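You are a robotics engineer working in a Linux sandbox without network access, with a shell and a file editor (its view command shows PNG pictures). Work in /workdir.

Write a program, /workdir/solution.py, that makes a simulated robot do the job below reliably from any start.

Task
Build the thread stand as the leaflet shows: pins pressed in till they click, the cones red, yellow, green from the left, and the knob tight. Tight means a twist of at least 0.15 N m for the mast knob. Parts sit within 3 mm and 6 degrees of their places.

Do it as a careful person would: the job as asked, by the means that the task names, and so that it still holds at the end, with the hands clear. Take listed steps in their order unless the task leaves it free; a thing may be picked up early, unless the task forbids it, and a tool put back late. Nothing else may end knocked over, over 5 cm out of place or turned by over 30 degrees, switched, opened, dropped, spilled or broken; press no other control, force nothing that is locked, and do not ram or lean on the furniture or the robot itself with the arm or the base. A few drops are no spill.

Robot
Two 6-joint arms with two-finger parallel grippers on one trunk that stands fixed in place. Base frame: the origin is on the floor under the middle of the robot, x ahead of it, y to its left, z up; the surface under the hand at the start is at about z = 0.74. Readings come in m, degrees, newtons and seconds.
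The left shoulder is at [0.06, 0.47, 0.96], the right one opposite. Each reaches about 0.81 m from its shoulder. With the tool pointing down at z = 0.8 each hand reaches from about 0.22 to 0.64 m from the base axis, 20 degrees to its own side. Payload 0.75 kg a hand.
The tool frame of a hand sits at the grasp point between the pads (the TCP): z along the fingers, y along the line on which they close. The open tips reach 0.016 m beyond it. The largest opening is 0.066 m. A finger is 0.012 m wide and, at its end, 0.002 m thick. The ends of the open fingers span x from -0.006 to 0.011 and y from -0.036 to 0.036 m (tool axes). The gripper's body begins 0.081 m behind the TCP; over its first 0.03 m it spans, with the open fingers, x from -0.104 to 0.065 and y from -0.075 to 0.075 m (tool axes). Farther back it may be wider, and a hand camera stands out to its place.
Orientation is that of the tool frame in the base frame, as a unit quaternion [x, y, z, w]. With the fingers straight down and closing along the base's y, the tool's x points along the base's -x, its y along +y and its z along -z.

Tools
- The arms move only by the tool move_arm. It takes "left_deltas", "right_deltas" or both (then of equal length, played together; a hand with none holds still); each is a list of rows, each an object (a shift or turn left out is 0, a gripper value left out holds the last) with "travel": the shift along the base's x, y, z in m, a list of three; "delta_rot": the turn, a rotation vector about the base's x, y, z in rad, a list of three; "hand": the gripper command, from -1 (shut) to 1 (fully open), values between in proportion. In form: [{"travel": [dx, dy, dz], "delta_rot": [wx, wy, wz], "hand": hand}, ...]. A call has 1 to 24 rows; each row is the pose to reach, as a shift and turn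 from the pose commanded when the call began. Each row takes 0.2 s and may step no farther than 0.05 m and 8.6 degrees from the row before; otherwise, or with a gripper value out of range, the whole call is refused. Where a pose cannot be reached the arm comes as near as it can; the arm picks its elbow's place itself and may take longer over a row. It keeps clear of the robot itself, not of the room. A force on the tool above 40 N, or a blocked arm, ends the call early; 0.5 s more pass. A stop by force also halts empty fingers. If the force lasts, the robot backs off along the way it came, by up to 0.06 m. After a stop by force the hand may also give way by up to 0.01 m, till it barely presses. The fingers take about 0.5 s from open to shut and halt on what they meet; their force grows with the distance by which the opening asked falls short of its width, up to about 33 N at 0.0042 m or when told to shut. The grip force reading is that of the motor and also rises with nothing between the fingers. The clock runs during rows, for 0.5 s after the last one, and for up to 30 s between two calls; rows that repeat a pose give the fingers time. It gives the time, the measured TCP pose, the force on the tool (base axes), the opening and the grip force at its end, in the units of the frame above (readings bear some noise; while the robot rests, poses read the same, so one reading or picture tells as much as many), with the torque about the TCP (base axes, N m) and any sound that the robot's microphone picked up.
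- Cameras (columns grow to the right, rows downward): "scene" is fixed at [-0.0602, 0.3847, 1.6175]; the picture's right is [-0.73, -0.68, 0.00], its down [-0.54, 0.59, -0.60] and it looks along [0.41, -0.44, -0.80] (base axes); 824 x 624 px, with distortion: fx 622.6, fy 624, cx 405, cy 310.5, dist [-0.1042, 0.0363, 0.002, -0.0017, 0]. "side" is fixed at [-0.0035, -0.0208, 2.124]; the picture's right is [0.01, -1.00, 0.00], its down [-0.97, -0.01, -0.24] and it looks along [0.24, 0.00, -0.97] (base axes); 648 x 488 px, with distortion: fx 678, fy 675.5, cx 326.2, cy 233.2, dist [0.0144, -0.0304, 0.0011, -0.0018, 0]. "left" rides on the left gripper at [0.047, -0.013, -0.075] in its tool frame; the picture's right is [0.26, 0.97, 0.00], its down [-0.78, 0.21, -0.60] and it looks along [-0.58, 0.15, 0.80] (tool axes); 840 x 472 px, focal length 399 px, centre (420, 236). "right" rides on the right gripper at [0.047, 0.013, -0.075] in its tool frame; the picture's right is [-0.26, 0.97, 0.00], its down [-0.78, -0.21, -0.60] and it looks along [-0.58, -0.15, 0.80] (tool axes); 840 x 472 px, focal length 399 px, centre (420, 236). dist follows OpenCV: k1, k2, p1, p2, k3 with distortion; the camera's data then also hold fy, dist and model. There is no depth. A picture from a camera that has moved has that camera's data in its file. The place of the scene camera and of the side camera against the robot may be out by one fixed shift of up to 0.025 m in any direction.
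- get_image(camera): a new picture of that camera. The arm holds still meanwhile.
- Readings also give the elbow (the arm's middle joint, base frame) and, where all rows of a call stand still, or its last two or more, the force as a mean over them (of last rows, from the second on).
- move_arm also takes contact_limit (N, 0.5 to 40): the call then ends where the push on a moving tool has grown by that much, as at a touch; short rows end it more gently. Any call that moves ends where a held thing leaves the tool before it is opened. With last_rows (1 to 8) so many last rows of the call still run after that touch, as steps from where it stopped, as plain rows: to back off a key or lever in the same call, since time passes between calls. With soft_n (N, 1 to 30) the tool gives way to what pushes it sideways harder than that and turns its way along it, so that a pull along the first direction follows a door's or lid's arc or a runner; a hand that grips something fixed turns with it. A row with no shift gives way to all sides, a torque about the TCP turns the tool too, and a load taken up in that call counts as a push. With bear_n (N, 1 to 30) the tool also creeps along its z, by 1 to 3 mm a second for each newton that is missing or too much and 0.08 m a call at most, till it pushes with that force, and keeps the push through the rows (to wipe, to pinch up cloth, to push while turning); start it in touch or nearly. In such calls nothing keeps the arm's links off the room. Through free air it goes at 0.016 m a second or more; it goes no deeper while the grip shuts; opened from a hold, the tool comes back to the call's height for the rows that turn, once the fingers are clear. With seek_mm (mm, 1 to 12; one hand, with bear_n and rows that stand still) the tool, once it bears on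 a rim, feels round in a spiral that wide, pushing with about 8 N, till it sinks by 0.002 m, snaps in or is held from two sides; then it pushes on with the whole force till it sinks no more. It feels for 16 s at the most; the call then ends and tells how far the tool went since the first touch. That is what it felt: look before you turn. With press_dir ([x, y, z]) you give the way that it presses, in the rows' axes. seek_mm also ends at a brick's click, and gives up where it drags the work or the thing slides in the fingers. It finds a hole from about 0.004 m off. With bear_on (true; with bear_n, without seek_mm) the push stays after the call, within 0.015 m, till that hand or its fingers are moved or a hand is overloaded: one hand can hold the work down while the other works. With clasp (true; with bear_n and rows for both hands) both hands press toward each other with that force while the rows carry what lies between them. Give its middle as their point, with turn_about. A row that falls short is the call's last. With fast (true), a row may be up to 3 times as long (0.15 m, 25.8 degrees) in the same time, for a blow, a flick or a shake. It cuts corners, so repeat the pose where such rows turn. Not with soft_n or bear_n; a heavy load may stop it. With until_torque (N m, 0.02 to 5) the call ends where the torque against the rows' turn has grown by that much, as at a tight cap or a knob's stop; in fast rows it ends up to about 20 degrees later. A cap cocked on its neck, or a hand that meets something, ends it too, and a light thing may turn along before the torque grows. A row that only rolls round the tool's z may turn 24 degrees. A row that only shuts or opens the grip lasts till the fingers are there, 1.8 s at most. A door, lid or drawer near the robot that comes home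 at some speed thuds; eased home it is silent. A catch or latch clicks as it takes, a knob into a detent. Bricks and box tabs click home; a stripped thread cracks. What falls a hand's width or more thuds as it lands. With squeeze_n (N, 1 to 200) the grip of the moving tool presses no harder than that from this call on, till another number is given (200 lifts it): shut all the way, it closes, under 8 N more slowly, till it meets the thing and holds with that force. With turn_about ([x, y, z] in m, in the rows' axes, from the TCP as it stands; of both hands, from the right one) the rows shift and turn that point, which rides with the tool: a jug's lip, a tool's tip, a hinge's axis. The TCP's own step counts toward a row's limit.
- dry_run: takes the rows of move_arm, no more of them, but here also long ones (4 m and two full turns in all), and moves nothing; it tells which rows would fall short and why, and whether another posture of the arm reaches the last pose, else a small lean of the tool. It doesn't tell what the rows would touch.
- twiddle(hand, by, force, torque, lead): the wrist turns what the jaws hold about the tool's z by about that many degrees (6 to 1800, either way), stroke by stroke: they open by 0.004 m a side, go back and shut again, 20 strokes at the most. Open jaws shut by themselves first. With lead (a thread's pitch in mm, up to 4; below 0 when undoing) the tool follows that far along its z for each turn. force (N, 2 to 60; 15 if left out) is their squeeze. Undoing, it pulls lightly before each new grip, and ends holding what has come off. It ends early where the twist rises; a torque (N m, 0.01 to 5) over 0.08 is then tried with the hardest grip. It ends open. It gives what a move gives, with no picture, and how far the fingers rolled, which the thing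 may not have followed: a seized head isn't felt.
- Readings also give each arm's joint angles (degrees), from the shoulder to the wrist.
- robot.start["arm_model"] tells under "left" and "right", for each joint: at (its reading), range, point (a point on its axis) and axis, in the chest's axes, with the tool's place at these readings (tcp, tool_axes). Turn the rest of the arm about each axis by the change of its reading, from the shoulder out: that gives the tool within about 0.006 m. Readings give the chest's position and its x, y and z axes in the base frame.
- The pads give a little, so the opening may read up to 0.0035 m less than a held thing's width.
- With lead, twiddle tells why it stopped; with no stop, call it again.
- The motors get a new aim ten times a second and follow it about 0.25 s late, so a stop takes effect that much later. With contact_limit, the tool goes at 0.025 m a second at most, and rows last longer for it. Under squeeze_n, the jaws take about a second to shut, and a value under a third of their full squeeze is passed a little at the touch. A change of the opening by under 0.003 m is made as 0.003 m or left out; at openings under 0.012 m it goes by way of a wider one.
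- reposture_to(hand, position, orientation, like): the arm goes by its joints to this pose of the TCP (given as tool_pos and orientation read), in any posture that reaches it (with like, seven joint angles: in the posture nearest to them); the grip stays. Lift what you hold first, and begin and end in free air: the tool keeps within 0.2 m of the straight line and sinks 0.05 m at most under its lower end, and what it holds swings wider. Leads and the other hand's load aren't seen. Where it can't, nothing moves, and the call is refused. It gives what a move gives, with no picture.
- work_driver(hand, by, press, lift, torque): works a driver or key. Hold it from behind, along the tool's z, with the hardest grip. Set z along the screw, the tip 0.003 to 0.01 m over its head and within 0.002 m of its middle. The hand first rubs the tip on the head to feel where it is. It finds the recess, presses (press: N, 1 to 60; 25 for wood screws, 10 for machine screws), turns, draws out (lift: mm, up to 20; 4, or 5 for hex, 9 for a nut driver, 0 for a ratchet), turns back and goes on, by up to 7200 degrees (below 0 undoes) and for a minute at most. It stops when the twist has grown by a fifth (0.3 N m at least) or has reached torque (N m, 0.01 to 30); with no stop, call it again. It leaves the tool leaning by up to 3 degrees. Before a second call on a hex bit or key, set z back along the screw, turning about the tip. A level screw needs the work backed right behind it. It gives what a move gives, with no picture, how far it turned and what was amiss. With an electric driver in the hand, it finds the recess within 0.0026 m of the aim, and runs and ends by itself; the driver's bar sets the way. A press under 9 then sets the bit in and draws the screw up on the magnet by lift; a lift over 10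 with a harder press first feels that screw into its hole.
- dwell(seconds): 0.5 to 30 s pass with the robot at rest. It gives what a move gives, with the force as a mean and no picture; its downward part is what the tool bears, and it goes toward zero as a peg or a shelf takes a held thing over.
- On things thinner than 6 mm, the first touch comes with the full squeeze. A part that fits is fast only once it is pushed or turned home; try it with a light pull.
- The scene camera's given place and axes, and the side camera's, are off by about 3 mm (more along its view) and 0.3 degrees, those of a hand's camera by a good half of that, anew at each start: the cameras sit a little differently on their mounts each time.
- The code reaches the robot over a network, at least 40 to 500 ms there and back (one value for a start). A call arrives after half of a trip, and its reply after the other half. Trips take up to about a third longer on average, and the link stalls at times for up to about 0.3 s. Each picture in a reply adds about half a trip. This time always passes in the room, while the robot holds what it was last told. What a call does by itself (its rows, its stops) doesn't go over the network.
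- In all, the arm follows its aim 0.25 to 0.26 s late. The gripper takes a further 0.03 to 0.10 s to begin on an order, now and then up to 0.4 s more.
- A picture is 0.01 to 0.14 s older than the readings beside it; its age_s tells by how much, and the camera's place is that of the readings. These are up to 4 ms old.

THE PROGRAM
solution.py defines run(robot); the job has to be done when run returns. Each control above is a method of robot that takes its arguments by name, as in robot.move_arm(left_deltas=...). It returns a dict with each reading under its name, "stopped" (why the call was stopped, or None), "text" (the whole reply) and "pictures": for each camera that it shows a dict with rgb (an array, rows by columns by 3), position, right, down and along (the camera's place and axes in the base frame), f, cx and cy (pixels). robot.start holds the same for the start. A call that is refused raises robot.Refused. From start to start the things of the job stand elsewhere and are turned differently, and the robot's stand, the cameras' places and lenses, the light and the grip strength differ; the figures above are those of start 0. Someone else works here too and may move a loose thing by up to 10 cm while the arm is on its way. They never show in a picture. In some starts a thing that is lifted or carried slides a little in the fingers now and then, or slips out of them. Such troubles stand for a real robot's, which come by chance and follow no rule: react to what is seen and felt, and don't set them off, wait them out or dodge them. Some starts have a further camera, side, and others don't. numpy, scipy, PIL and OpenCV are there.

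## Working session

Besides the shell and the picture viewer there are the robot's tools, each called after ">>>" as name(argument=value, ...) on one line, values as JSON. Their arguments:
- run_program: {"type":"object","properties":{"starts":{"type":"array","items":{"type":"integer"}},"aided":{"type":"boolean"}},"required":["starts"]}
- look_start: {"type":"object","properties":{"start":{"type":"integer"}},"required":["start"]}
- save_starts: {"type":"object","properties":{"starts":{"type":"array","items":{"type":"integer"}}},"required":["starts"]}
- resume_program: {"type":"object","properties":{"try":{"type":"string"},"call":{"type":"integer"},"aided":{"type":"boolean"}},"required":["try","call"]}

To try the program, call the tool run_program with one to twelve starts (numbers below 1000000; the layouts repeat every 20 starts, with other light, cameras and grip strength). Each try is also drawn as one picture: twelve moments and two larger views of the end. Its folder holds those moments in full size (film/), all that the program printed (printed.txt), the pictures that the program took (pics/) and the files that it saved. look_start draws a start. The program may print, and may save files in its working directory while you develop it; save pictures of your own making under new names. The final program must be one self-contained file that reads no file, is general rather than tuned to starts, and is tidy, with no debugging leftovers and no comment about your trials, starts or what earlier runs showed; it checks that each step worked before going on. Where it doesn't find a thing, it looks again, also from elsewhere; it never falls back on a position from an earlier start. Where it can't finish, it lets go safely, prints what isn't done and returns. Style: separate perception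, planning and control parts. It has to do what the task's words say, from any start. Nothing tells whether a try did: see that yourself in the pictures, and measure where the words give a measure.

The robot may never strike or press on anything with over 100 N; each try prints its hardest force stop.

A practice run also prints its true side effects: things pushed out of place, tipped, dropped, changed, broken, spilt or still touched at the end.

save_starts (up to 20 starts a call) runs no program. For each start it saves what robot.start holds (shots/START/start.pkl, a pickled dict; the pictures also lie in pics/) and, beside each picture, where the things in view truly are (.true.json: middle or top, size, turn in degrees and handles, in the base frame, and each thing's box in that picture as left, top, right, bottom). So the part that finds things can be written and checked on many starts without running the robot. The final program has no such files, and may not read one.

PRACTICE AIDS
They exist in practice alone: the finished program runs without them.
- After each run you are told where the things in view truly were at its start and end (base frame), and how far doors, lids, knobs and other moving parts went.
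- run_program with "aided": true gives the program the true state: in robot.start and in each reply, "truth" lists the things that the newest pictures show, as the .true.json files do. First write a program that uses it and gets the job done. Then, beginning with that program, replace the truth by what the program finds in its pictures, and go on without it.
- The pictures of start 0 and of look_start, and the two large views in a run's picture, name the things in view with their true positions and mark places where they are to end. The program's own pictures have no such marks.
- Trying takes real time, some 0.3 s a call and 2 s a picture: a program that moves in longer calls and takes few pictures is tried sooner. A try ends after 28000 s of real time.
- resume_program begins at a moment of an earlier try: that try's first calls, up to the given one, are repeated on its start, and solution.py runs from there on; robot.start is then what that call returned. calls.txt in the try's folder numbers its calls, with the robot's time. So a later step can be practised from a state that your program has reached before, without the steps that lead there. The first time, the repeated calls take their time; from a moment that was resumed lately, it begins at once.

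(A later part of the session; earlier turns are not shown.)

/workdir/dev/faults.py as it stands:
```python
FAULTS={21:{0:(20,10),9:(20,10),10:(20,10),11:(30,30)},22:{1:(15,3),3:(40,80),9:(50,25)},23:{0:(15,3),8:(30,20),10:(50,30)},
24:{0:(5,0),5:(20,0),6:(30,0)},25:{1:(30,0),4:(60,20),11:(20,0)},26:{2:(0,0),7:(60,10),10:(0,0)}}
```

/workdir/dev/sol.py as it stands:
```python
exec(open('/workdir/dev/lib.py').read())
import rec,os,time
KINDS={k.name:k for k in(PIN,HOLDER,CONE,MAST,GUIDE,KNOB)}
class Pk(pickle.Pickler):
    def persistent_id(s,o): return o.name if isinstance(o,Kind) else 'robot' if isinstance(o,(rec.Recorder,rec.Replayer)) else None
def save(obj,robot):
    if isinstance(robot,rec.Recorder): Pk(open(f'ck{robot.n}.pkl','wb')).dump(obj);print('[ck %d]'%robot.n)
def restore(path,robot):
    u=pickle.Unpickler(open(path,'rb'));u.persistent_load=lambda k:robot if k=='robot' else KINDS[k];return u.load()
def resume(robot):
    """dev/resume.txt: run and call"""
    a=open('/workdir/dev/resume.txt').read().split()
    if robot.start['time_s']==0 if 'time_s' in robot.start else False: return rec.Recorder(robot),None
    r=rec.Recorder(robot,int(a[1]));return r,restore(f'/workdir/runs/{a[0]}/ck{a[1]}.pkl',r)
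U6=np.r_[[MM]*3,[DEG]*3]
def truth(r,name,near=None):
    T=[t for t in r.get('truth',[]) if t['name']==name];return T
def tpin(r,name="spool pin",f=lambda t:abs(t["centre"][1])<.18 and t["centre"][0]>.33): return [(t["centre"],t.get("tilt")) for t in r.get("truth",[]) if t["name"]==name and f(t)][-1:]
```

```bash
cd /workdir; md5sum solution.py /tmp/final_a.py; ls runs/043_start46 runs/043_start46/film; ls runs/043_start46/pics | wc -l; grep -n -i "block\|stopp\|left the" runs/043_start46/calls.txt | head; cat runs/043_start46/printed.txt; ls runs/043_start46/pics | tail -30 | tr '\n' ' '; python - <<'E'
import cv2,numpy as np
ims=[]
for s in range(38,48):
    im=cv2.imread(f'runs/043_start{s}/film.png');c=im[600:1000,56:584].copy();cv2.putText(c,str(s),(5,25),0,.9,(0,0,255),2);ims.append(c)
ims+= [np.zeros_like(ims[0])]*2
cv2.imwrite('/tmp/m.png',np.vstack([np.hstack(ims[i:i+4]) for i in (0,4,8)]))
E
```

```text
53de42cd97e51db44807b714bacdf192  solution.py
53de42cd97e51db44807b714bacdf192  /tmp/final_a.py
runs/043_start46:
calls.txt
film
film.png
pics
printed.txt
solution.py

runs/043_start46/film:
00_0s.png
01_62s.png
02_146s.png
03_233s.png
04_364s.png
05_559s.png
06_764s.png
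07_998s.png
08_1231s.png
09_1515s.png
10_1865s.png
11_2268s.png
254
Setback: the yellow cone is 2.2 mm and 2 degrees off
Setback: the left arm stopped in row 16 (left hand): the arm was blocked (hand on something outside); the commanded pose is now the measured one
The thread stand is built.
888_left.json 888_left.png 889_right.json 889_right.png 895_right.json 895_right.png 910_left.json 910_left.png 912_left.json 912_left.png 913_right.json 913_right.png 927_left.json 927_left.png 928_right.json 928_right.png 933_right.json 933_right.png 947_left.json 947_left.png 949_left.json 949_left.png 950_right.json 950_right.png 986_left.json 986_left.png 987_right.json 987_right.png 992_left.json 992_left.png 
```

View /tmp/m.png

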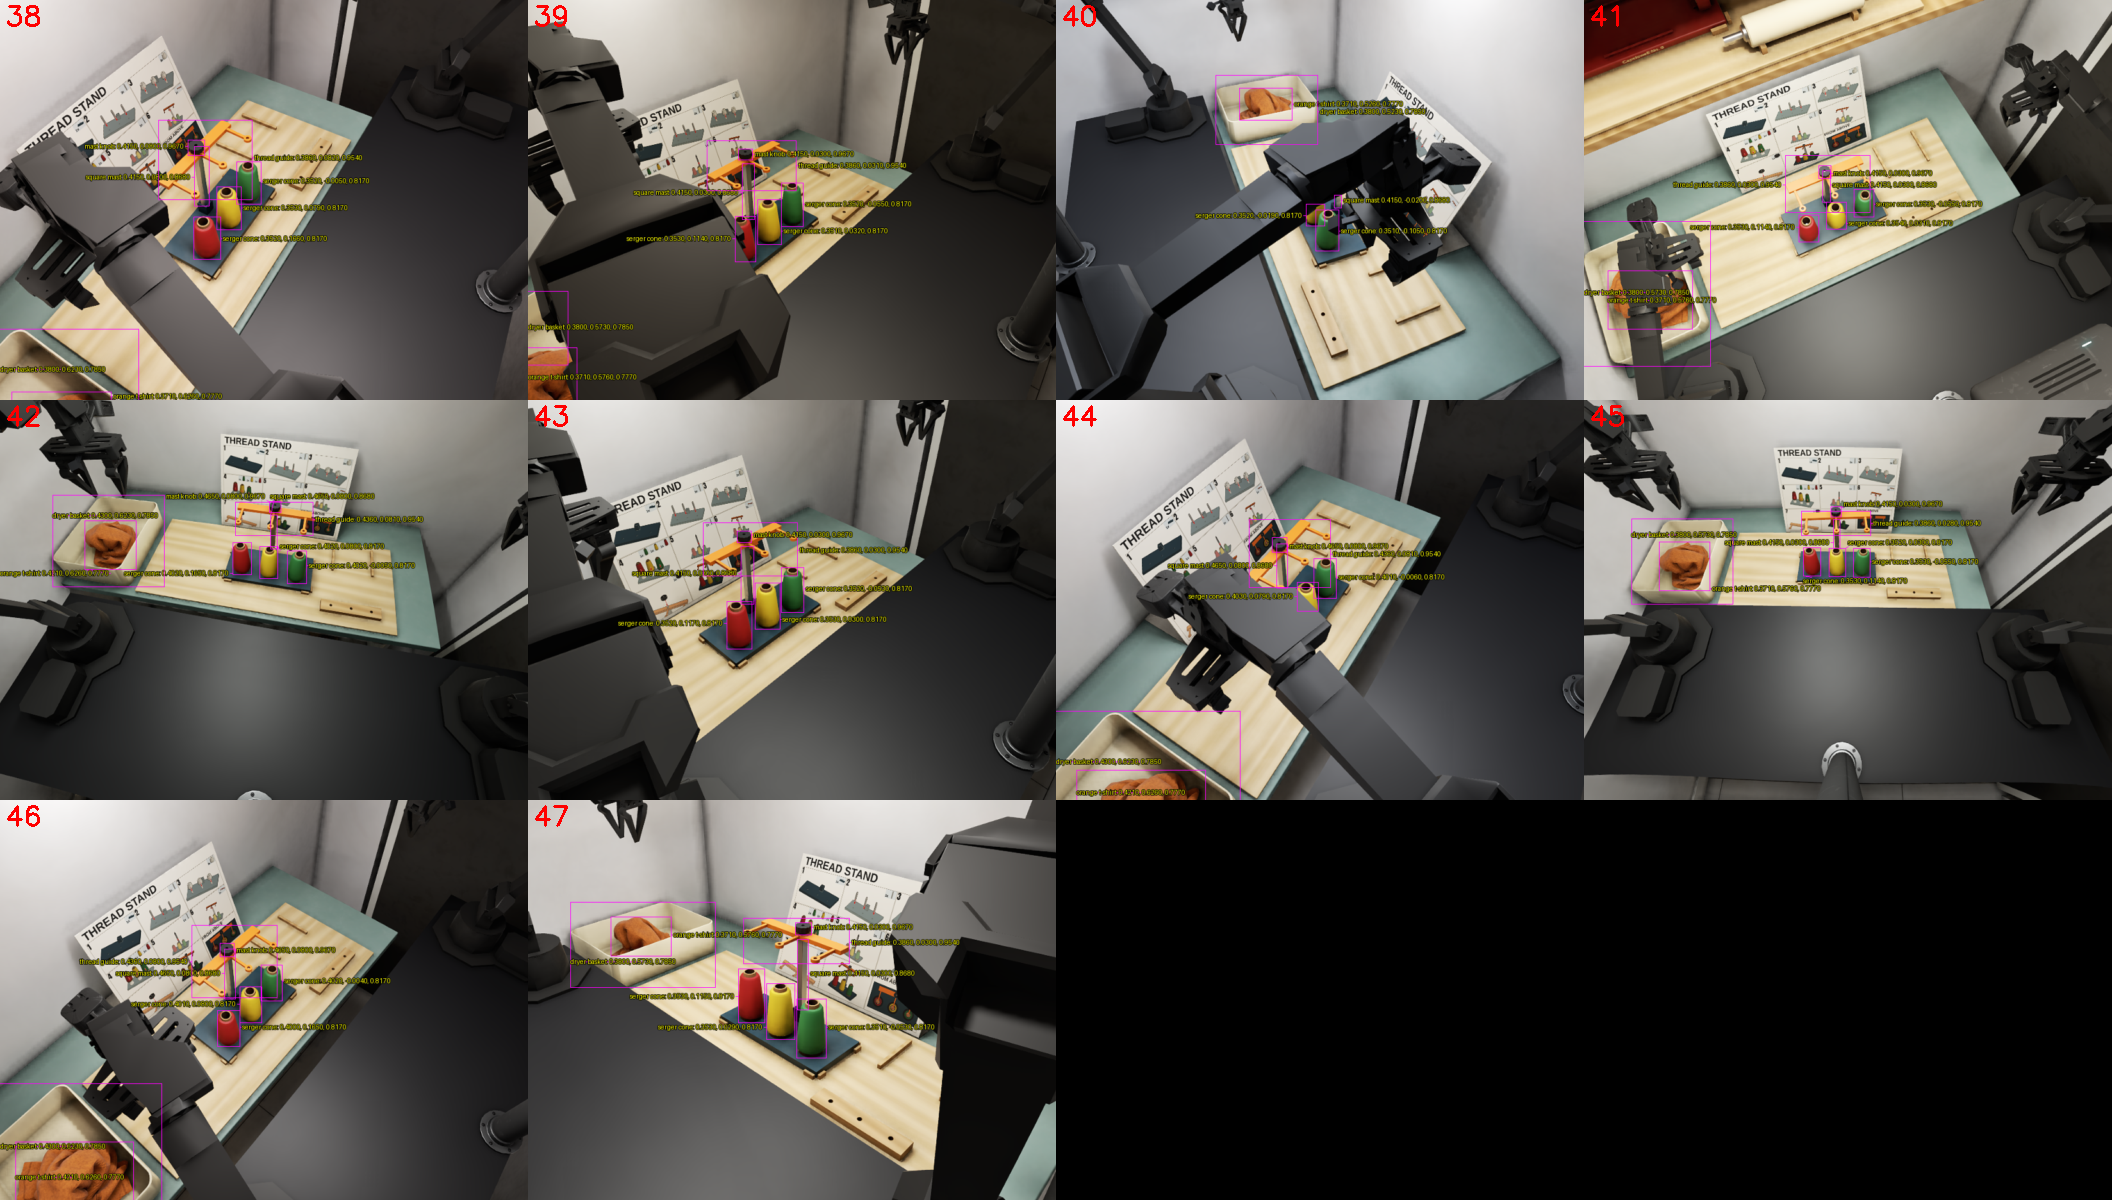

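```bash
cd /workdir; md5sum solution.py /tmp/final_a.py; ls runs | tail -14; ls runs/043_start46 | head; ls runs/043_start46/film; cat runs/043_start46/printed.txt | head -30; wc -l runs/043_start46/calls.txt; ls runs/043_start46/pics | wc -l
```

```text
53de42cd97e51db44807b714bacdf192  solution.py
53de42cd97e51db44807b714bacdf192  /tmp/final_a.py
042_start34
042_start35
042_start36
042_start37
043_start38
043_start39
043_start40
043_start41
043_start42
043_start43
043_start44
043_start45
043_start46
043_start47
calls.txt
film
film.png
pics
printed.txt
solution.py
00_0s.png
01_62s.png
02_146s.png
03_233s.png
04_364s.png
05_559s.png
06_764s.png
07_998s.png
08_1231s.png
09_1515s.png
10_1865s.png
11_2268s.png
Setback: the yellow cone is 2.2 mm and 2 degrees off
Setback: the left arm stopped in row 16 (left hand): the arm was blocked (hand on something outside); the commanded pose is now the measured one
The thread stand is built.
1121 runs/043_start46/calls.txt
254
```

```bash
cd /workdir; grep -n -i "block" runs/043_start46/* 2>/dev/null | head; head -5 runs/043_start46/calls.txt; tail -190 runs/043_start46/calls.txt | cut -c1-170 | head -190
```

```text
runs/043_start46/printed.txt:2:Setback: the left arm stopped in row 16 (left hand): the arm was blocked (hand on something outside); the commanded pose is now the measured one
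runs/043_start46/solution.py:14:from scipy.linalg import block_diag
runs/043_start46/solution.py:207:# the plate and the blocks around it, the rack for the pins and the two rails.
runs/043_start46/solution.py:424:def blocked(eye, points, solids, swell=0.0):
runs/043_start46/solution.py:529:        return ahead & self.shows(self.project(points)) & ~blocked(self.eye, points, self.screens)
runs/043_start46/solution.py:757:        hidden = blocked(eye, edges[:, :3], kind.solids, -2.6 * MM if kind.solids[0].is_round else -0.4 * MM)
runs/043_start46/solution.py:946:        self.prior = block_diag(np.linalg.inv(spread([20, 20, 2], [0.1, 0.1, 2])),
runs/043_start46/solution.py:947:                                *[block_diag(np.diag(self.ARM_SPREAD ** -2), mounts[name].information)
runs/043_start46/solution.py:1921:        return (3 * np.mean(~blocked(v.eye, targets, screens)) + 1.5 * fresh - 1.2 * abs(way[2] + 0.3)
1 3.2 s move_arm
2 6.9 s move_arm
3 7.3 s get_image
4 9.9 s move_arm
5 10.3 s get_image
932 1763.6 s move_arm
933 1765.6 s move_arm
934 1768.0 s move_arm
935 1770.2 s move_arm
936 1771.5 s move_arm
937 1772.9 s move_arm
938 1774.3 s move_arm
939 1776.4 s move_arm
940 1779.0 s move_arm
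941 1784.8 s move_arm
942 1787.4 s move_arm
943 1788.8 s move_arm
944 1793.0 s move_arm
945 1793.5 s get_image
946 1799.0 s move_arm
947 1799.5 s get_image
948 1800.3 s get_image
949 1806.9 s move_arm
950 1809.1 s move_arm
951 1810.5 s move_arm
952 1811.9 s move_arm
953 1813.3 s move_arm
954 1815.5 s move_arm
955 1817.6 s move_arm
956 1819.0 s move_arm
957 1820.3 s move_arm
958 1821.7 s move_arm
959 1823.9 s move_arm
960 1825.3 s move_arm
961 1826.7 s move_arm
962 1828.0 s move_arm
963 1829.4 s move_arm
964 1830.8 s move_arm
965 1832.2 s move_arm
966 1833.6 s move_arm
967 1834.9 s move_arm
968 1836.3 s move_arm
969 1837.7 s move_arm
970 1839.1 s move_arm
971 1840.4 s move_arm
972 1841.8 s move_arm
973 1843.2 s move_arm
974 1844.8 s move_arm
975 1847.5 s move_arm
976 1849.1 s move_arm
977 1849.5 s get_image
978 1850.4 s get_image
979 1857.3 s move_arm
980 1858.4 s move_arm
981 1859.8 s move_arm
982 1861.8 s move_arm
983 1862.3 s get_image
984 1864.9 s move_arm
985 1866.8 s move_arm
986 1869.4 s move_arm
987 1871.4 s move_arm
988 1872.8 s move_arm
989 1874.2 s move_arm
990 1875.5 s move_arm
991 1877.1 s move_arm
992 1878.5 s move_arm
993 1882.1 s move_arm
994 1883.7 s move_arm
995 1888.7 s move_arm
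996 1890.3 s move_arm
997 1895.7 s move_arm
998 1897.3 s move_arm
999 1902.3 s move_arm
1000 1904.1 s move_arm
1001 1911.9 s move_arm
1002 1913.5 s move_arm
1003 1918.5 s move_arm
1004 1920.1 s move_arm
1005 1928.7 s move_arm
1006 1930.6 s move_arm
1007 1935.6 s move_arm
1008 1937.0 s move_arm
1009 1938.8 s move_arm
1010 1944.2 s move_arm
1011 1945.7 s move_arm
1012 1949.9 s move_arm
1013 1951.2 s move_arm
1014 1953.8 s move_arm
1015 1955.2 s move_arm
1016 1956.6 s move_arm
1017 1958.0 s move_arm
1018 1959.7 s move_arm
1019 1961.9 s move_arm
1020 1962.4 s get_image
1021 1964.7 s move_arm
1022 1966.7 s move_arm
1023 1969.1 s move_arm
1024 1971.3 s move_arm
1025 1972.7 s move_arm
1026 1974.0 s move_arm
1027 1975.4 s move_arm
1028 1977.5 s move_arm
1029 1978.9 s move_arm
1030 1980.3 s move_arm
1031 1981.7 s move_arm
1032 1985.0 s move_arm
1033 1986.6 s move_arm
1034 1991.4 s move_arm
1035 1993.1 s move_arm
1036 2000.0 s move_arm
1037 2001.9 s move_arm
1038 2006.7 s move_arm
1039 2008.1 s move_arm
1040 2009.9 s move_arm
1041 2015.5 s move_arm
1042 2017.0 s move_arm
1043 2021.8 s move_arm
1044 2023.6 s move_arm
1045 2030.4 s move_arm
1046 2032.0 s move_arm
1047 2036.8 s move_arm
1048 2038.4 s move_arm
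1049 2045.2 s move_arm
1050 2046.8 s move_arm
1051 2051.6 s move_arm
1052 2053.2 s move_arm
1053 2060.4 s move_arm
1054 2061.9 s move_arm
1055 2066.7 s move_arm
1056 2068.5 s move_arm
1057 2075.3 s move_arm
1058 2076.8 s move_arm
1059 2081.7 s move_arm
1060 2083.0 s move_arm
1061 2084.8 s move_arm
1062 2091.6 s move_arm
1063 2093.2 s move_arm
1064 2098.0 s move_arm
1065 2099.5 s move_arm
1066 2101.0 s move_arm
1067 2106.2 s move_arm
1068 2107.8 s move_arm
1069 2112.7 s move_arm
1070 2114.1 s move_arm
1071 2115.8 s move_arm
1072 2122.6 s move_arm
1073 2124.2 s move_arm
1074 2129.0 s move_arm
1075 2130.8 s move_arm
1076 2138.0 s move_arm
1077 2139.6 s move_arm
1078 2144.4 s move_arm
1079 2145.8 s move_arm
1080 2147.5 s move_arm
1081 2154.3 s move_arm
1082 2155.9 s move_arm
1083 2160.7 s move_arm
1084 2162.7 s move_arm
1085 2169.6 s move_arm
1086 2171.1 s move_arm
1087 2175.9 s move_arm
1088 2177.5 s move_arm
1089 2186.7 s move_arm
1090 2188.3 s move_arm
1091 2193.1 s move_arm
1092 2194.7 s move_arm
1093 2196.3 s move_arm
1094 2197.9 s move_arm
1095 2199.2 s move_arm
1096 2200.6 s move_arm
1097 2202.7 s move_arm
1098 2204.7 s move_arm
1099 2206.1 s move_arm
1100 2211.5 s move_arm
1101 2212.0 s get_image
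1102 2218.2 s move_arm
1103 2221.8 s move_arm
1104 2222.2 s get_image
1105 2223.1 s get_image
1106 2229.6 s move_arm
1107 2230.9 s move_arm
1108 2232.5 s move_arm
1109 2234.7 s move_arm
1110 2236.1 s move_arm
1111 2237.7 s move_arm
1112 2238.2 s get_image
1113 2244.4 s move_arm
1114 2244.9 s get_image
1115 2245.7 s get_image
1116 2255.1 s move_arm
1117 2256.4 s move_arm
1118 2257.8 s move_arm
1119 2259.2 s move_arm
1120 2263.0 s move_arm
1121 2267.5 s move_arm
```

```bash
cd /workdir; ls runs/043_start46/pics | tail -70; ls src dev; cat dev/exp.py | head -80
```

```text
626_right.json
626_right.png
627_left.json
627_left.png
676_left.json
676_left.png
677_right.json
677_right.png
687_left.json
687_left.png
700_right.json
700_right.png
703_right.json
703_right.png
704_left.json
704_left.png
746_left.json
746_left.png
747_right.json
747_right.png
753_left.json
753_left.png
766_right.json
766_right.png
769_right.json
769_right.png
770_left.json
770_left.png
817_left.json
817_left.png
818_right.json
818_right.png
823_right.json
823_right.png
838_left.json
838_left.png
842_left.json
842_left.png
843_right.json
843_right.png
888_left.json
888_left.png
889_right.json
889_right.png
895_right.json
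895_right.png
910_left.json
910_left.png
912_left.json
912_left.png
913_right.json
913_right.png
927_left.json
927_left.png
928_right.json
928_right.png
933_right.json
933_right.png
947_left.json
947_left.png
949_left.json
949_left.png
950_right.json
950_right.png
986_left.json
986_left.png
987_right.json
987_right.png
992_left.json
992_left.png
dev:
__pycache__
ba0.py
build.py
cal1.py
cal2.py
cone.py
cone2.py
cone3.py
cones.py
cones2.py
cones3.py
ease.py
ed.py
err0.py
exp.py
exp_pins.py
faults.py
final.py
fine.py
fine2.py
fine3.py
fine4.py
fine5.py
fing0.py
fing1.py
fr0.py
hist.py
ikfit.py
kin0.py
knob.py
lg.py
lib.py
mksurv.py
mksurv2.py
mkviews.py
mode.txt
mont.py
moved.py
names.py
ov0.py
pecks.py
plat.py
play.py
reach.py
reach2.py
rec.py
resume.txt
rp1.py
rp2.py
shelf.py
sol.py
stair.py
stair2.py
stiff.py
strokes.py
sv.py
sv2.py
sv3.py
t1.py
t2.py
t3.py
t4.py
t5.py
t6.py
t7.py
t8.py
thread.py
thread2.py
top.py
trace.py
vis0.py

src:
00_head.py
10_kit.py
20_perception.py
30_calibration.py
40_planning.py
50_control.py
70_job.py
80_steps.py
90_run.py
import sys;sys.path.insert(0,'/workdir/dev')
import sol
from sol import *
exec(open('/workdir/dev/faults.py').read())
START=int(os.getcwd().split('start')[-1].split('_')[0]) if 'start' in os.getcwd() else -1
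def inject():
    F=dict(FAULTS.get(START,{}));pick0=sol.pick
    def pick(work,t):
        pick0(work,t);f=F.pop(len(work.fitted),None)
        if f:
            h=t.hand;up,tilt=f;h.glide(shifted(h.tool,up*MM*Z))
            for sg in (1,-1,0):
                p=straight_path(h.arm,h.tool,swung(h.tool,carry(h.tool,PINCH),h.tool[:3,1]*sg*tilt*DEG))
                if p is not None: h.move(p);break
            h.set_fingers(FULL_OPENING);h.set_fingers(0);dbg('  FAULT',work.link.robot.n,work.link.sounds[-2:]);raise Stopped('injected drop')
    sol.pick=pick
def run(robot):
    inject()
    robot,w=resume(robot)
    if w is None: return sol.run(robot)
    w.link.reading={**w.link.reading,**robot.start}
    for p in w.parts: p.failures.clear()
    try: regroup(w);build(w)
    except (Setback,DeadEnd) as e: print('END',e)
    stand_down(w)
```

```bash
cd /workdir; sed -n 1290,1800p solution.py
```

```text
def free_sites(part, solids, toward):
    """Sites on the board at which a part may be set down, those nearest to some points first."""
    cell, span = 4 * MM, 28
    x, y = np.meshgrid(np.arange(-0.152, 0.17, cell), np.arange(-0.392, 0.396, cell))
    places = np.c_[x.ravel(), y.ravel(), np.zeros(x.size)]
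    room = distances(places + 5 * MM * Z, [solid for solid in solids if solid is not BOARD])
    free = np.uint8(room > 12 * MM).reshape(x.shape)
    far = np.max([np.linalg.norm(places - point, axis=1) for point in toward], axis=0)
    body = np.vstack([surface_points(solid, cell) for solid in part.kind.solids])
    found = []
    for stance in (stance for stance in stances(part.kind, part.colour) if stance.cost < np.inf):
        oblong = is_oblong(part.kind, stance.pose)
        for yaw in np.radians(np.arange(0, 360 if oblong else 1, 15 if part.kind is GUIDE else 30)):
            turned = pose(rotation=turn(Z * yaw)) @ stance.pose
            cells = np.rint(carry(turned, body)[:, :2] / cell).astype(np.int32) + span
            footprint = cv2.fillConvexPoly(np.zeros((2 * span + 1,) * 2, np.uint8), cv2.convexHull(cells), 1)
            fits = cv2.erode(free, footprint, borderValue=0).ravel() > 0
            for _ in range(4 if oblong else 10):
                if fits.any():
                    at = np.argmin(np.where(fits, far, np.inf))
                    seat = Seat(None, shifted(turned, places[at]), 0, part.kind.repeat)
                    found.append((stance.cost + far[at], Site(seat, solids, stance.cost)))
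                    fits &= np.linalg.norm(places - places[at], axis=1) > 35 * MM
    return [site for _, site in sorted(found, key=lambda option: option[0])]


def swing_range(arm, tool, seat, solids):
    """The angles to which an open hand can turn about a seat's axis, anticlockwise and clockwise."""
    def is_free(angle):
        turned = seat.turned(tool, angle)
        q = arm.joints(turned)
        return (q is not None and arm.strain(q) < 1.2
                and clearance(carry(turned, gripper_points(FULL_OPENING)), solids) > 8 * MM)

    return [sign * max([15 * DEG, *takewhile(lambda angle: is_free(sign * angle), np.radians(range(20, 81, 5)))])
            for sign in (1, -1)]


# ==================================================================================================
# Control
# ==================================================================================================

CLICKS = ("snap", "click")


class Link:
    """Makes the calls to the robot, and keeps its latest readings and the sounds that it heard."""

    def __init__(self, robot):
        self.robot, self.reading, self.sounds = robot, robot.start, []

    def ask(self, tool, **arguments):
        try:
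            reply = getattr(self.robot, tool)(**arguments)
        except self.robot.Refused as refusal:
            raise Setback(f"the robot refused a call: {refusal}") from refusal
        if reply.get("heard"):
            self.sounds.append(reply["heard"])
        return reply

    def call(self, tool, **arguments):
        self.reading = self.ask(tool, **arguments)
        return self.reading

    def picture(self, camera):
        return self.ask("get_image", camera=camera)["pictures"][camera]

    def heard(self, *words):
        return any(word in sound for sound in self.sounds for word in words)


class Hand:
    """Moves one arm. Its joints trail their commands by a play that depends on the way they last
    turned, so the commands lead by as much, and what is left is taken out by the readings."""

    PLAY = np.radians([0.14, 0.35, 0.22, 0.21, 0.17, 0.18])
    PLAY_BY_LOAD = np.radians([0, 0.07, 0.03, 0, 0, 0])   # these three for each N m
    SAG_BY_LOAD = np.radians([0, 0.16, 0.1, 0, 0, 0])
    GIVE = np.radians([1.2, 0.22, 0.25, 5.5, 1.5, 5.5])
    GRID = np.stack(np.meshgrid(*[np.linspace(-1, 1, 13)] * 3), -1).reshape(-1, 3)

    def __init__(self, link, arm):
        self.link, self.arm, self.name, self.chain = link, arm, arm.name, arm.chain
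        self.aim = self.command(self.q, 0)                # the standing command to the joints
        self.load, self.hold = None, None                 # the part in the fingers, and its pose in the tool frame
        self.grasp, self.origin, self.first_hold = None, None, None       # how and where that was taken

    @property
    def q(self):
        """The joint angles, refined by the tool's place, which is read more finely."""
        q = np.radians(self.link.reading[f"{self.name}_joint angles"])[JOINTS]
        slope = self.chain.slope(q)[:3]
        miss = self.link.reading[f"{self.name}_tool_pos"] - self.chain.forward(q)[:3, 3]
        return q + slope.T @ np.linalg.solve(slope @ slope.T + 0.03 * np.eye(3), miss)

    @property
    def tool(self):
        return self.arm.tool(self.q)

    @property
    def opening(self):
        return self.link.reading[f"{self.name}_width"]

    @property
    def force(self):
        """How hard the tool seems to bear down, in newtons; friction in the joints adds to it."""
        reading = self.link.reading
        return reading.get(f"{self.name}_mean force", reading[f"{self.name}_wrist_force"])[2]

    def grips(self, grasp):
        return -5 * MM < self.opening - grasp.width < 5 * MM

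    def points(self):
        """Points all over the gripper and its load, in the tool frame."""
        solids = placed(self.load.kind.solids, self.hold) if self.load else []
        return np.vstack([gripper_points(self.opening)] + [surface_points(solid, 12 * MM) for solid in solids])

    def miss(self, goal, point):
        """The shift that a point of the tool still has to make to lie as it does at a tool pose."""
        return carry(goal, point) - carry(self.tool, point)

    def height(self, goal, point):
        return -self.miss(goal, point)[2]

    def slope(self, point):
        return np.kron(np.eye(2), self.arm.calibration.frame(self.name)[:3, :3]) @ self.chain.slope(self.q, point)

    def play(self, q):
        return self.PLAY + self.PLAY_BY_LOAD * np.abs(self.chain.weight_torques(q))

    def command(self, q, way):
        """The command that holds a posture after the joints have turned forward (1) or back (-1)."""
        return q + self.play(q) * way - self.SAG_BY_LOAD * self.chain.weight_torques(q)

    def send(self, poses, **options):
        """Plays the rows from one commanded pose through some more, and waits on the last."""
        steps = poses[:1]
        for start, end in zip(poses, poses[1:]):
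            twist = gap(end, start)
            pieces = int(1 + max(norm(twist[:3]) / 0.048, norm(twist[3:]) / (8.4 * DEG)))
            steps += [nudged(start, twist * (i + 1) / pieces) for i in range(pieces)]
        steps.append(steps[-1])
        for first in range(1, len(steps), 24):
            twists = [gap(t, steps[first - 1]) for t in steps[first:first + 24]]
            rows = [{"travel": twist[:3].tolist(), "delta_rot": twist[3:].tolist()} for twist in twists]
            stopped = self.link.call("move_arm", **{f"{self.name}_deltas": rows}, **options)["stopped"]
            if stopped:
                self.aim = self.command(self.q, 0)
                raise Stopped(f"the {self.name} arm {stopped}")

    def aim_at(self, commands, **options):
        self.send([self.chain.forward(command) for command in [self.aim, *commands]], **options)
        self.aim = commands[-1]

    def set_fingers(self, opening, squeeze=200):
        row = {"hand": float(np.clip(2 * opening / FULL_OPENING - 1, -1, 1))}
        self.link.call("move_arm", **{f"{self.name}_deltas": [row, row]}, squeeze_n=squeeze)

    # ---- through free air ----

    def timed(self, path, step):
        """Resamples a joint path into rows of about `step`, with a gentle start and end."""
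        tools = [self.chain.forward(q) for q in path]
        twists = np.array([gap(b, a) for a, b in zip(tools, tools[1:])])
        lengths = np.maximum(np.linalg.norm(twists[:, :3], axis=1), 0.28 * np.linalg.norm(twists[:, 3:], axis=1))
        run = np.r_[0, np.cumsum(lengths + 1e-9)]
        count = int(np.ceil(run[-1] / step + (2 if run[-1] > step else 0)))
        pace = np.cumsum([min(i + 1, count - i, 3) for i in range(count)])
        return np.array([np.interp(run[-1] * pace / pace[-1], run, angles) for angles in np.transpose(path)]).T

    def move(self, path, step=30 * MM, **options):
        """Runs through a joint path from the present posture."""
        if path is None:
            raise Setback(f"the {self.name} arm has no way to its goal")
        last, way, commands = self.q, np.zeros(6), []
        for q in self.timed([last, *path], step):
            way, last = np.where(np.abs(q - last) > 0.01 * DEG, np.sign(q - last), way), q
            commands.append(self.command(q, way))
        self.aim_at(commands, **options)
        self.aim = self.aim + np.abs(way) * (self.q - last)

    def glide(self, goal, step=12 * MM, **options):
        """Moves the tool along a straight line."""
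        self.move(straight_path(self.arm, self.tool, goal), step, **options)

    def back_off(self, distance=65 * MM):
        """Draws the tool back, or else up, as far as the arm has room to."""
        for share, way in product((1, 0.7, 0.4), [Z] if self.load else [-self.tool[:3, 2], Z]):
            path = straight_path(self.arm, self.tool, shifted(self.tool, share * distance * way))
            if path is not None:
                return self.move(path, 12 * MM)

    # ---- by small steps ----

    def shift(self, shift):
        """Shifts the command without turning it."""
        self.aim = self.aim + np.linalg.solve(self.slope(TIP), np.r_[shift, 0, 0, 0])
        self.send([pose(), pose(shift @ self.arm.calibration.frame(self.name)[:3, :3])])

    def steer(self, goal, point, push=None):
        """One small step of a point of the tool toward its goal.

        The robot follows turns only coarsely, so the command is just shifted, by as much as takes
        up the play of the joints concerned. With `push` the tool may be in touch, and the step is
        planned for bearing down with so many newtons.
        """
        q, slope, want = self.q, self.slope(point), self.miss(goal, point)
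        follow, give, play = np.linalg.inv(slope)[:, :3], self.GIVE * slope[2], self.play(q)
        lead, shift = self.aim - self.command(q, 0) + give * (push or 0), want
        for span in np.array([9, 2.4, 0.6]) * MM:
            shifts = shift + span * self.GRID
            leads = lead + shifts @ follow.T
            turns = leads - np.clip(leads, -play, play)
            errors = np.c_[(turns @ slope[:3].T - want) * [1, 1, 0.4], 0.04 * turns, 0.06 * (shifts - want)]
            best = np.argmin((errors ** 2).sum(1))
            shift = shifts[best]
        self.shift(shift)
        turned = self.q - q
        short = turns[best] - turned
        if push is not None:
            short -= give * (slope[2] @ short) / (slope[2] @ give)
        self.aim = self.aim - 0.6 * short
        if push is None:
            self.aim = np.where(np.abs(turned) > 0.15 * DEG, self.command(self.q, np.sign(turned)), self.aim)

    def approach(self, goal, point, way=Z, tolerance=0.7 * MM):
        """Brings a point of the tool to its goal with a run-up from the side `way`."""
        across = unit(np.cross(Z, carry(goal, point) - self.arm.shoulder))
        for tries in range(4):
            self.glide(shifted(goal, 19 * MM * way + 3 * MM * across), 8 * MM)
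            self.glide(shifted(goal, 9 * MM * way + 1 * MM * across), 5 * MM)
            for distance, aside in ((5, 0.4), (2.3, 0), (0, 0)):
                self.steer(shifted(goal, (distance * way + aside * across) * MM), point)
            if norm(np.cross(self.miss(goal, point), way)) < tolerance * (1 + tries / 3):
                return

    # ---- in touch ----

    def softness(self, point):
        """How far the command has to sink for each newton of push."""
        slope = self.slope(point)[2]
        return slope @ (self.GIVE * slope)

    def push(self, point, more):
        """Bears down harder, by leading each joint as far as it will give."""
        self.aim_at([self.aim - self.GIVE * self.slope(point)[2] * more])

    def lower(self, goal, point, floor, force=7, step=2 * MM, axis=Z):
        """Lowers a point of the tool along an axis through its goal, to the height `floor` over
        that or till it bears on something with about `force`. Returns the height that it came to."""
        height, push, softness, free = self.height(goal, point), 0, self.softness(point), np.clip(self.force, 0, 3)
        for _ in range(60):
            borne, aside = self.force - free, norm(self.miss(shifted(goal, height * axis), point))
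            if height < floor or (push > 1 and borne > force) or push > 1.6 * force:
                break
            if push == 0 or (push < 2 and borne < 2.5 and aside > 0.7 * MM):
                asked = min(step, height - floor + MM)
                self.steer(shifted(goal, (height - asked) * axis), point, 0)
            elif push < 3 and borne < 6:
                asked = 2.2 * MM
                self.shift(-asked * axis)
            else:
                asked = force / 4 * softness
                self.push(point, force / 4)
            sunk = height - self.height(goal, point)
            height, push = height - sunk, 0 if sunk > asked / 2 else push + (asked - sunk) / softness
        return height

    def press(self, goal, point, force):
        """Presses harder by steps, keeping a point of the tool over its goal, till something
        clicks or the force reads that high."""
        for _ in range(36):
            if self.force > force or self.link.heard(*CLICKS):
                break
            slope, aside = self.slope(point)[:3], self.miss(goal, point) * [1, 1, 0]
            more = np.interp(norm(aside), [MM, 3 * MM], [2.5, 0.5])
            self.shift(0.8 * aside - more * slope @ (self.GIVE * slope[2]))

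    def ease(self):
        """Takes the push off the tool, and takes it back down if it rises."""
        height = self.tool[2, 3]
        self.aim_at([self.command(self.q, 0.7 * np.clip(-self.slope(TIP)[2] / 0.15, -1, 1))])
        for _ in range(4):
            if self.tool[2, 3] > height + 0.8 * MM:
                self.shift(-3 * MM * Z)


# ==================================================================================================
# The workplace: where things are, kept up to date by looking
# ==================================================================================================

class Part:
    def __init__(self, kind, colour):
        self.kind, self.colour = kind, colour
        self.name = f"{colour} {kind.name}" if kind is CONE else kind.name
        self.pose, self.last_pose = None, None            # while its place is not known, and before that
        self.depth = 0                                    # by which it sits in or on something
        self.home = None                                  # the seat that it is fitted on
        self.may_be_swapped = False                       # end for end, if it was found lying
        self.failures = Counter()                         # for each hand and grasp

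    def lose(self):
        self.pose, self.last_pose = None, self.pose

    @property
    def has_strayed(self):
        return self.last_pose is not None

    @property
    def seat(self):
        return Seat(None, self.pose, self.depth, self.kind.repeat)

    @property
    def place(self):
        return self.pose[:3, 3]

    @property
    def solids(self):
        return [] if self.pose is None else placed(self.kind.solids, self.pose)


class Workplace:
    """Both hands, and what has been learnt about the arms and the things on the board."""

    REST = np.radians([15, -25, 105, 0, 95, 15])
    UNSURVEYED = [box([-0.3, -0.5, 0], [0.3, 0.5, 0.12])]

    def __init__(self, robot):
        self.link = Link(robot)
        chains = {name: Chain(robot.start, name) for name in SIDES}
        mounts = {name: find_mount(View(robot.start["pictures"][name]), side, robot.start[f"{name}_width"])
                  for name, side in SIDES.items()}
        self.calibration = Calibration(chains, mounts, pose([0.4, 0, BOARD_HEIGHT]))
        self.hands = [Hand(self.link, Arm(name, self.calibration)) for name in SIDES]
        self.parts = ([Part(CONE, colour) for colour in ("red", "yellow", "green")]
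                      + [Part(GUIDE, "orange"), Part(MAST, "grey")] + [Part(HOLDER, "white") for _ in HOLES]
                      + [Part(KNOB, "dark")] + [Part(PIN, "grey") for _ in HOLES])
        self.fitted = []

    def loose(self, kind, colour=None):
        return [part for part in self.parts
                if part.kind is kind and colour in (None, part.colour) and part not in self.fitted]

    def other(self, hand):
        return next(other for other in self.hands if other is not hand)

    def fixtures(self):
        return FIXTURES + placed(SURROUNDINGS, self.calibration.frame("left"))

    def things(self, *without):
        """The solids of all that is on the board or in a hand."""
        for hand in self.hands:
            if hand.load:
                hand.load.pose = hand.tool @ hand.hold
        return self.fixtures() + [s for part in self.parts if part not in without for s in part.solids]

    def obstacles(self, hand):
        other = self.other(hand)
        unsure = self.UNSURVEYED if any(part.pose is None for part in self.parts) else []
        return self.things(hand.load) + unsure + gripper_solids(other.tool, other.opening)

    def travel(self, hand, q):
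        """Takes a hand to a posture, by way of its rest if there is no more direct way."""
        def way(start, goal):
            return clear_path(hand.arm, start, goal, hand.points(), self.obstacles(hand))

        legs = [way(hand.q, q)]
        if legs[0] is None:
            legs = [way(hand.q, self.REST), way(self.REST, q)]
        for leg in legs:
            hand.move(leg, (28 if hand.load else 42) * MM)

    def reach(self, hand, tool):
        q = hand.arm.joints(tool, 0.7)
        if q is None:
            raise Setback(f"the {hand.name} arm cannot reach its goal")
        self.travel(hand, q)

    def rest(self, hand):
        if np.abs(hand.q - self.REST).max() > 8 * DEG:
            self.travel(hand, self.REST)

    # ---- pictures ----

    def snap(self, hand):
        """A picture from a hand, with the camera's expected pose and that pose's covariance."""
        view, other = View(self.link.picture(hand.name)), self.other(hand)
        view.pose, covariance = self.calibration.camera(hand.name, hand.q, view)
        hide_fingers(view, view.pose @ inverse(hand.arm.mount), hand.opening)
        hide_fingers(view, other.tool, other.opening, 3)
        view.arm_screens = [box(*corners, other.tool) for corners in GRIPPER_BOXES]
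        return view, covariance

    def look(self, hand):
        """A picture from a hand; it refines the calibration if it shows enough of the landmarks."""
        view, covariance = self.snap(hand)
        view.screens = view.arm_screens + [swollen(solid, 2 * MM) for solid in self.things()[len(FIXTURES):]]
        fit = find_camera(view, covariance)
        view.is_placed = fit.found > max(0.7 * fit.expected, 30)
        if view.is_placed:
            self.calibration.add(hand.name, hand.q, view, fit)
            view.pose = self.calibration.camera(hand.name, hand.q, view)[0]
        return view

    def screened(self, views, part):
        """Some views, set up so that all but one part hides what lies behind it."""
        screens = [swollen(solid, -0.5 * MM * is_low(solid)) for solid in self.things(part)]
        for view in views:
            view.screens = view.arm_screens + screens
        return views

    def vantages(self, hand, point, distance, **options):
        return vantages(hand.arm, point, distance, hand.points(), self.obstacles(hand), **options)

    # ---- the first look round ----

    def find_stand(self):
        """Looks over the bench from high up till the base plate shows, and tells which hand saw it."""
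        for y in (0.05, -0.1, 0.2):
            for hand in self.hands:
                self.rest(self.other(hand))
                choice = self.vantages(hand, np.array([0, y * SIDES[hand.name], 0]), 0.33, tilts=(0, 15))
                self.travel(hand, min(choice, key=lambda v: hand.arm.strain(v.q) + norm(v.q[3:6:2]) / 4).q)
                stand = find_plate(self.snap(hand)[0])
                if stand is not None:
                    self.calibration.first_stand = self.calibration.first_stand @ stand
                    return hand
        raise Setback("the base plate is nowhere to be seen")

    def calibrate(self, hand):
        """Looks at the plate from the postures that teach most about the arm's errors."""
        self.rest(self.other(hand))
        choice = [v for distance in (0.24, 0.31) for v in self.vantages(hand, PLATE_TOP * Z, distance)]
        good = 0

        def merit(v):
            doubt = np.linalg.slogdet(self.calibration.camera(hand.name, v.q)[1])[1]
            worth = doubt if good else -2 * norm(v.q[3:6:2])              # the first one with a straight wrist
            return worth - 2 * hand.arm.strain(v.q) - norm(v.q - hand.q) / 2

        for _ in range(14):
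            best = max(choice, key=merit)
            choice = [v for v in choice if v is not best]
            self.travel(hand, best.q)
            good += self.look(hand).is_placed
            if good == 5:
                return
        raise Setback(f"the {hand.name} camera cannot make out the base plate")

    def sweep(self, hand, aims, swing):
        """Pictures of some places on the board, taken by turns from a little left and right."""
        def cost(v, bearing):
            upright = v.tool @ pose(rotation=DOWN)
            return hand.arm.strain(v.q) + abs(wrapped(heading(upright) - bearing)) + 2 * lean(upright)

        self.rest(self.other(hand))
        views = []
        for i, aim in enumerate(aims):
            bearing = hand.arm.outward(aim) + swing * (-1) ** i
            choice = self.vantages(hand, aim, 0.29, tilts=(-15, 0, 15, 30))
            if choice:
                self.travel(hand, min(choice, key=lambda v: cost(v, bearing)).q)
                views.append(self.look(hand))
        return views

    def identify(self, views, part):
        """The fit of a part among the things in some views that are not accounted for, or None."""
        kind, others = part.kind, [s for other in self.parts for s in other.solids]
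        twins = [s for other in self.parts if other.kind is kind for s in other.solids]
        body = np.vstack([surface_points(solid, 10 * MM) for solid in kind.solids])
        sure = 0.82 if part.has_strayed else 0.72
        self.screened(views, part)
        fits, resting = [], []

        def attempts():
            if part.has_strayed:
                yield fit_near(views, kind, part.last_pose, spread(2, 2))
            for hole in RACK_HOLES if kind is PIN else []:
                yield fit_resting(views, kind, pose(hole), 2)
            for stance in stances(kind, part.colour):
                for guess in spot(views, kind, stance, 7):
                    resting.append(fit_resting(views, kind, guess))
                    yield resting[-1]
            if part.has_strayed:
                likeliest = [fit.pose for fit in sorted(resting, key=match, reverse=True)[:4]]
                leaning = (fit_leaning(views, kind, t) for t in [part.last_pose] + likeliest)
                yield from (fit for fit in leaning if fit.expected > 110)

        def is_possible(t):
            """Whether the part would rest on something there, and not be in anything."""
            points, centre = carry(t, body), middle(kind, t)[None]
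            return (clearance(points, RESTS + others) < 3 * MM and clearance(points, others) > -4 * MM
                    and clearance(centre, RESTS + twins) > 2 * MM and clearance(centre, [LEAFLET]) > 18 * MM)

        for fit in attempts():
            if is_possible(fit.pose):
                fits.append(fit)
                if match(fit) > sure:
                    break
        return max((fit for fit in fits if match(fit) > 0.62), key=match, default=None)

    def recheck(self, views, part):
        """Measures a part anew if some views show its place, and gives it up for lost if it is not there."""
        fit = fit_near(self.screened(views, part), part.kind, part.pose, RESTING)
        if match(fit) > 0.6:
            part.pose = fit.pose
        elif fit.expected > 60:
            part.lose()

    def recognise(self, views):
        """Finds in some views the parts whose places are not known, or no longer hold."""
```

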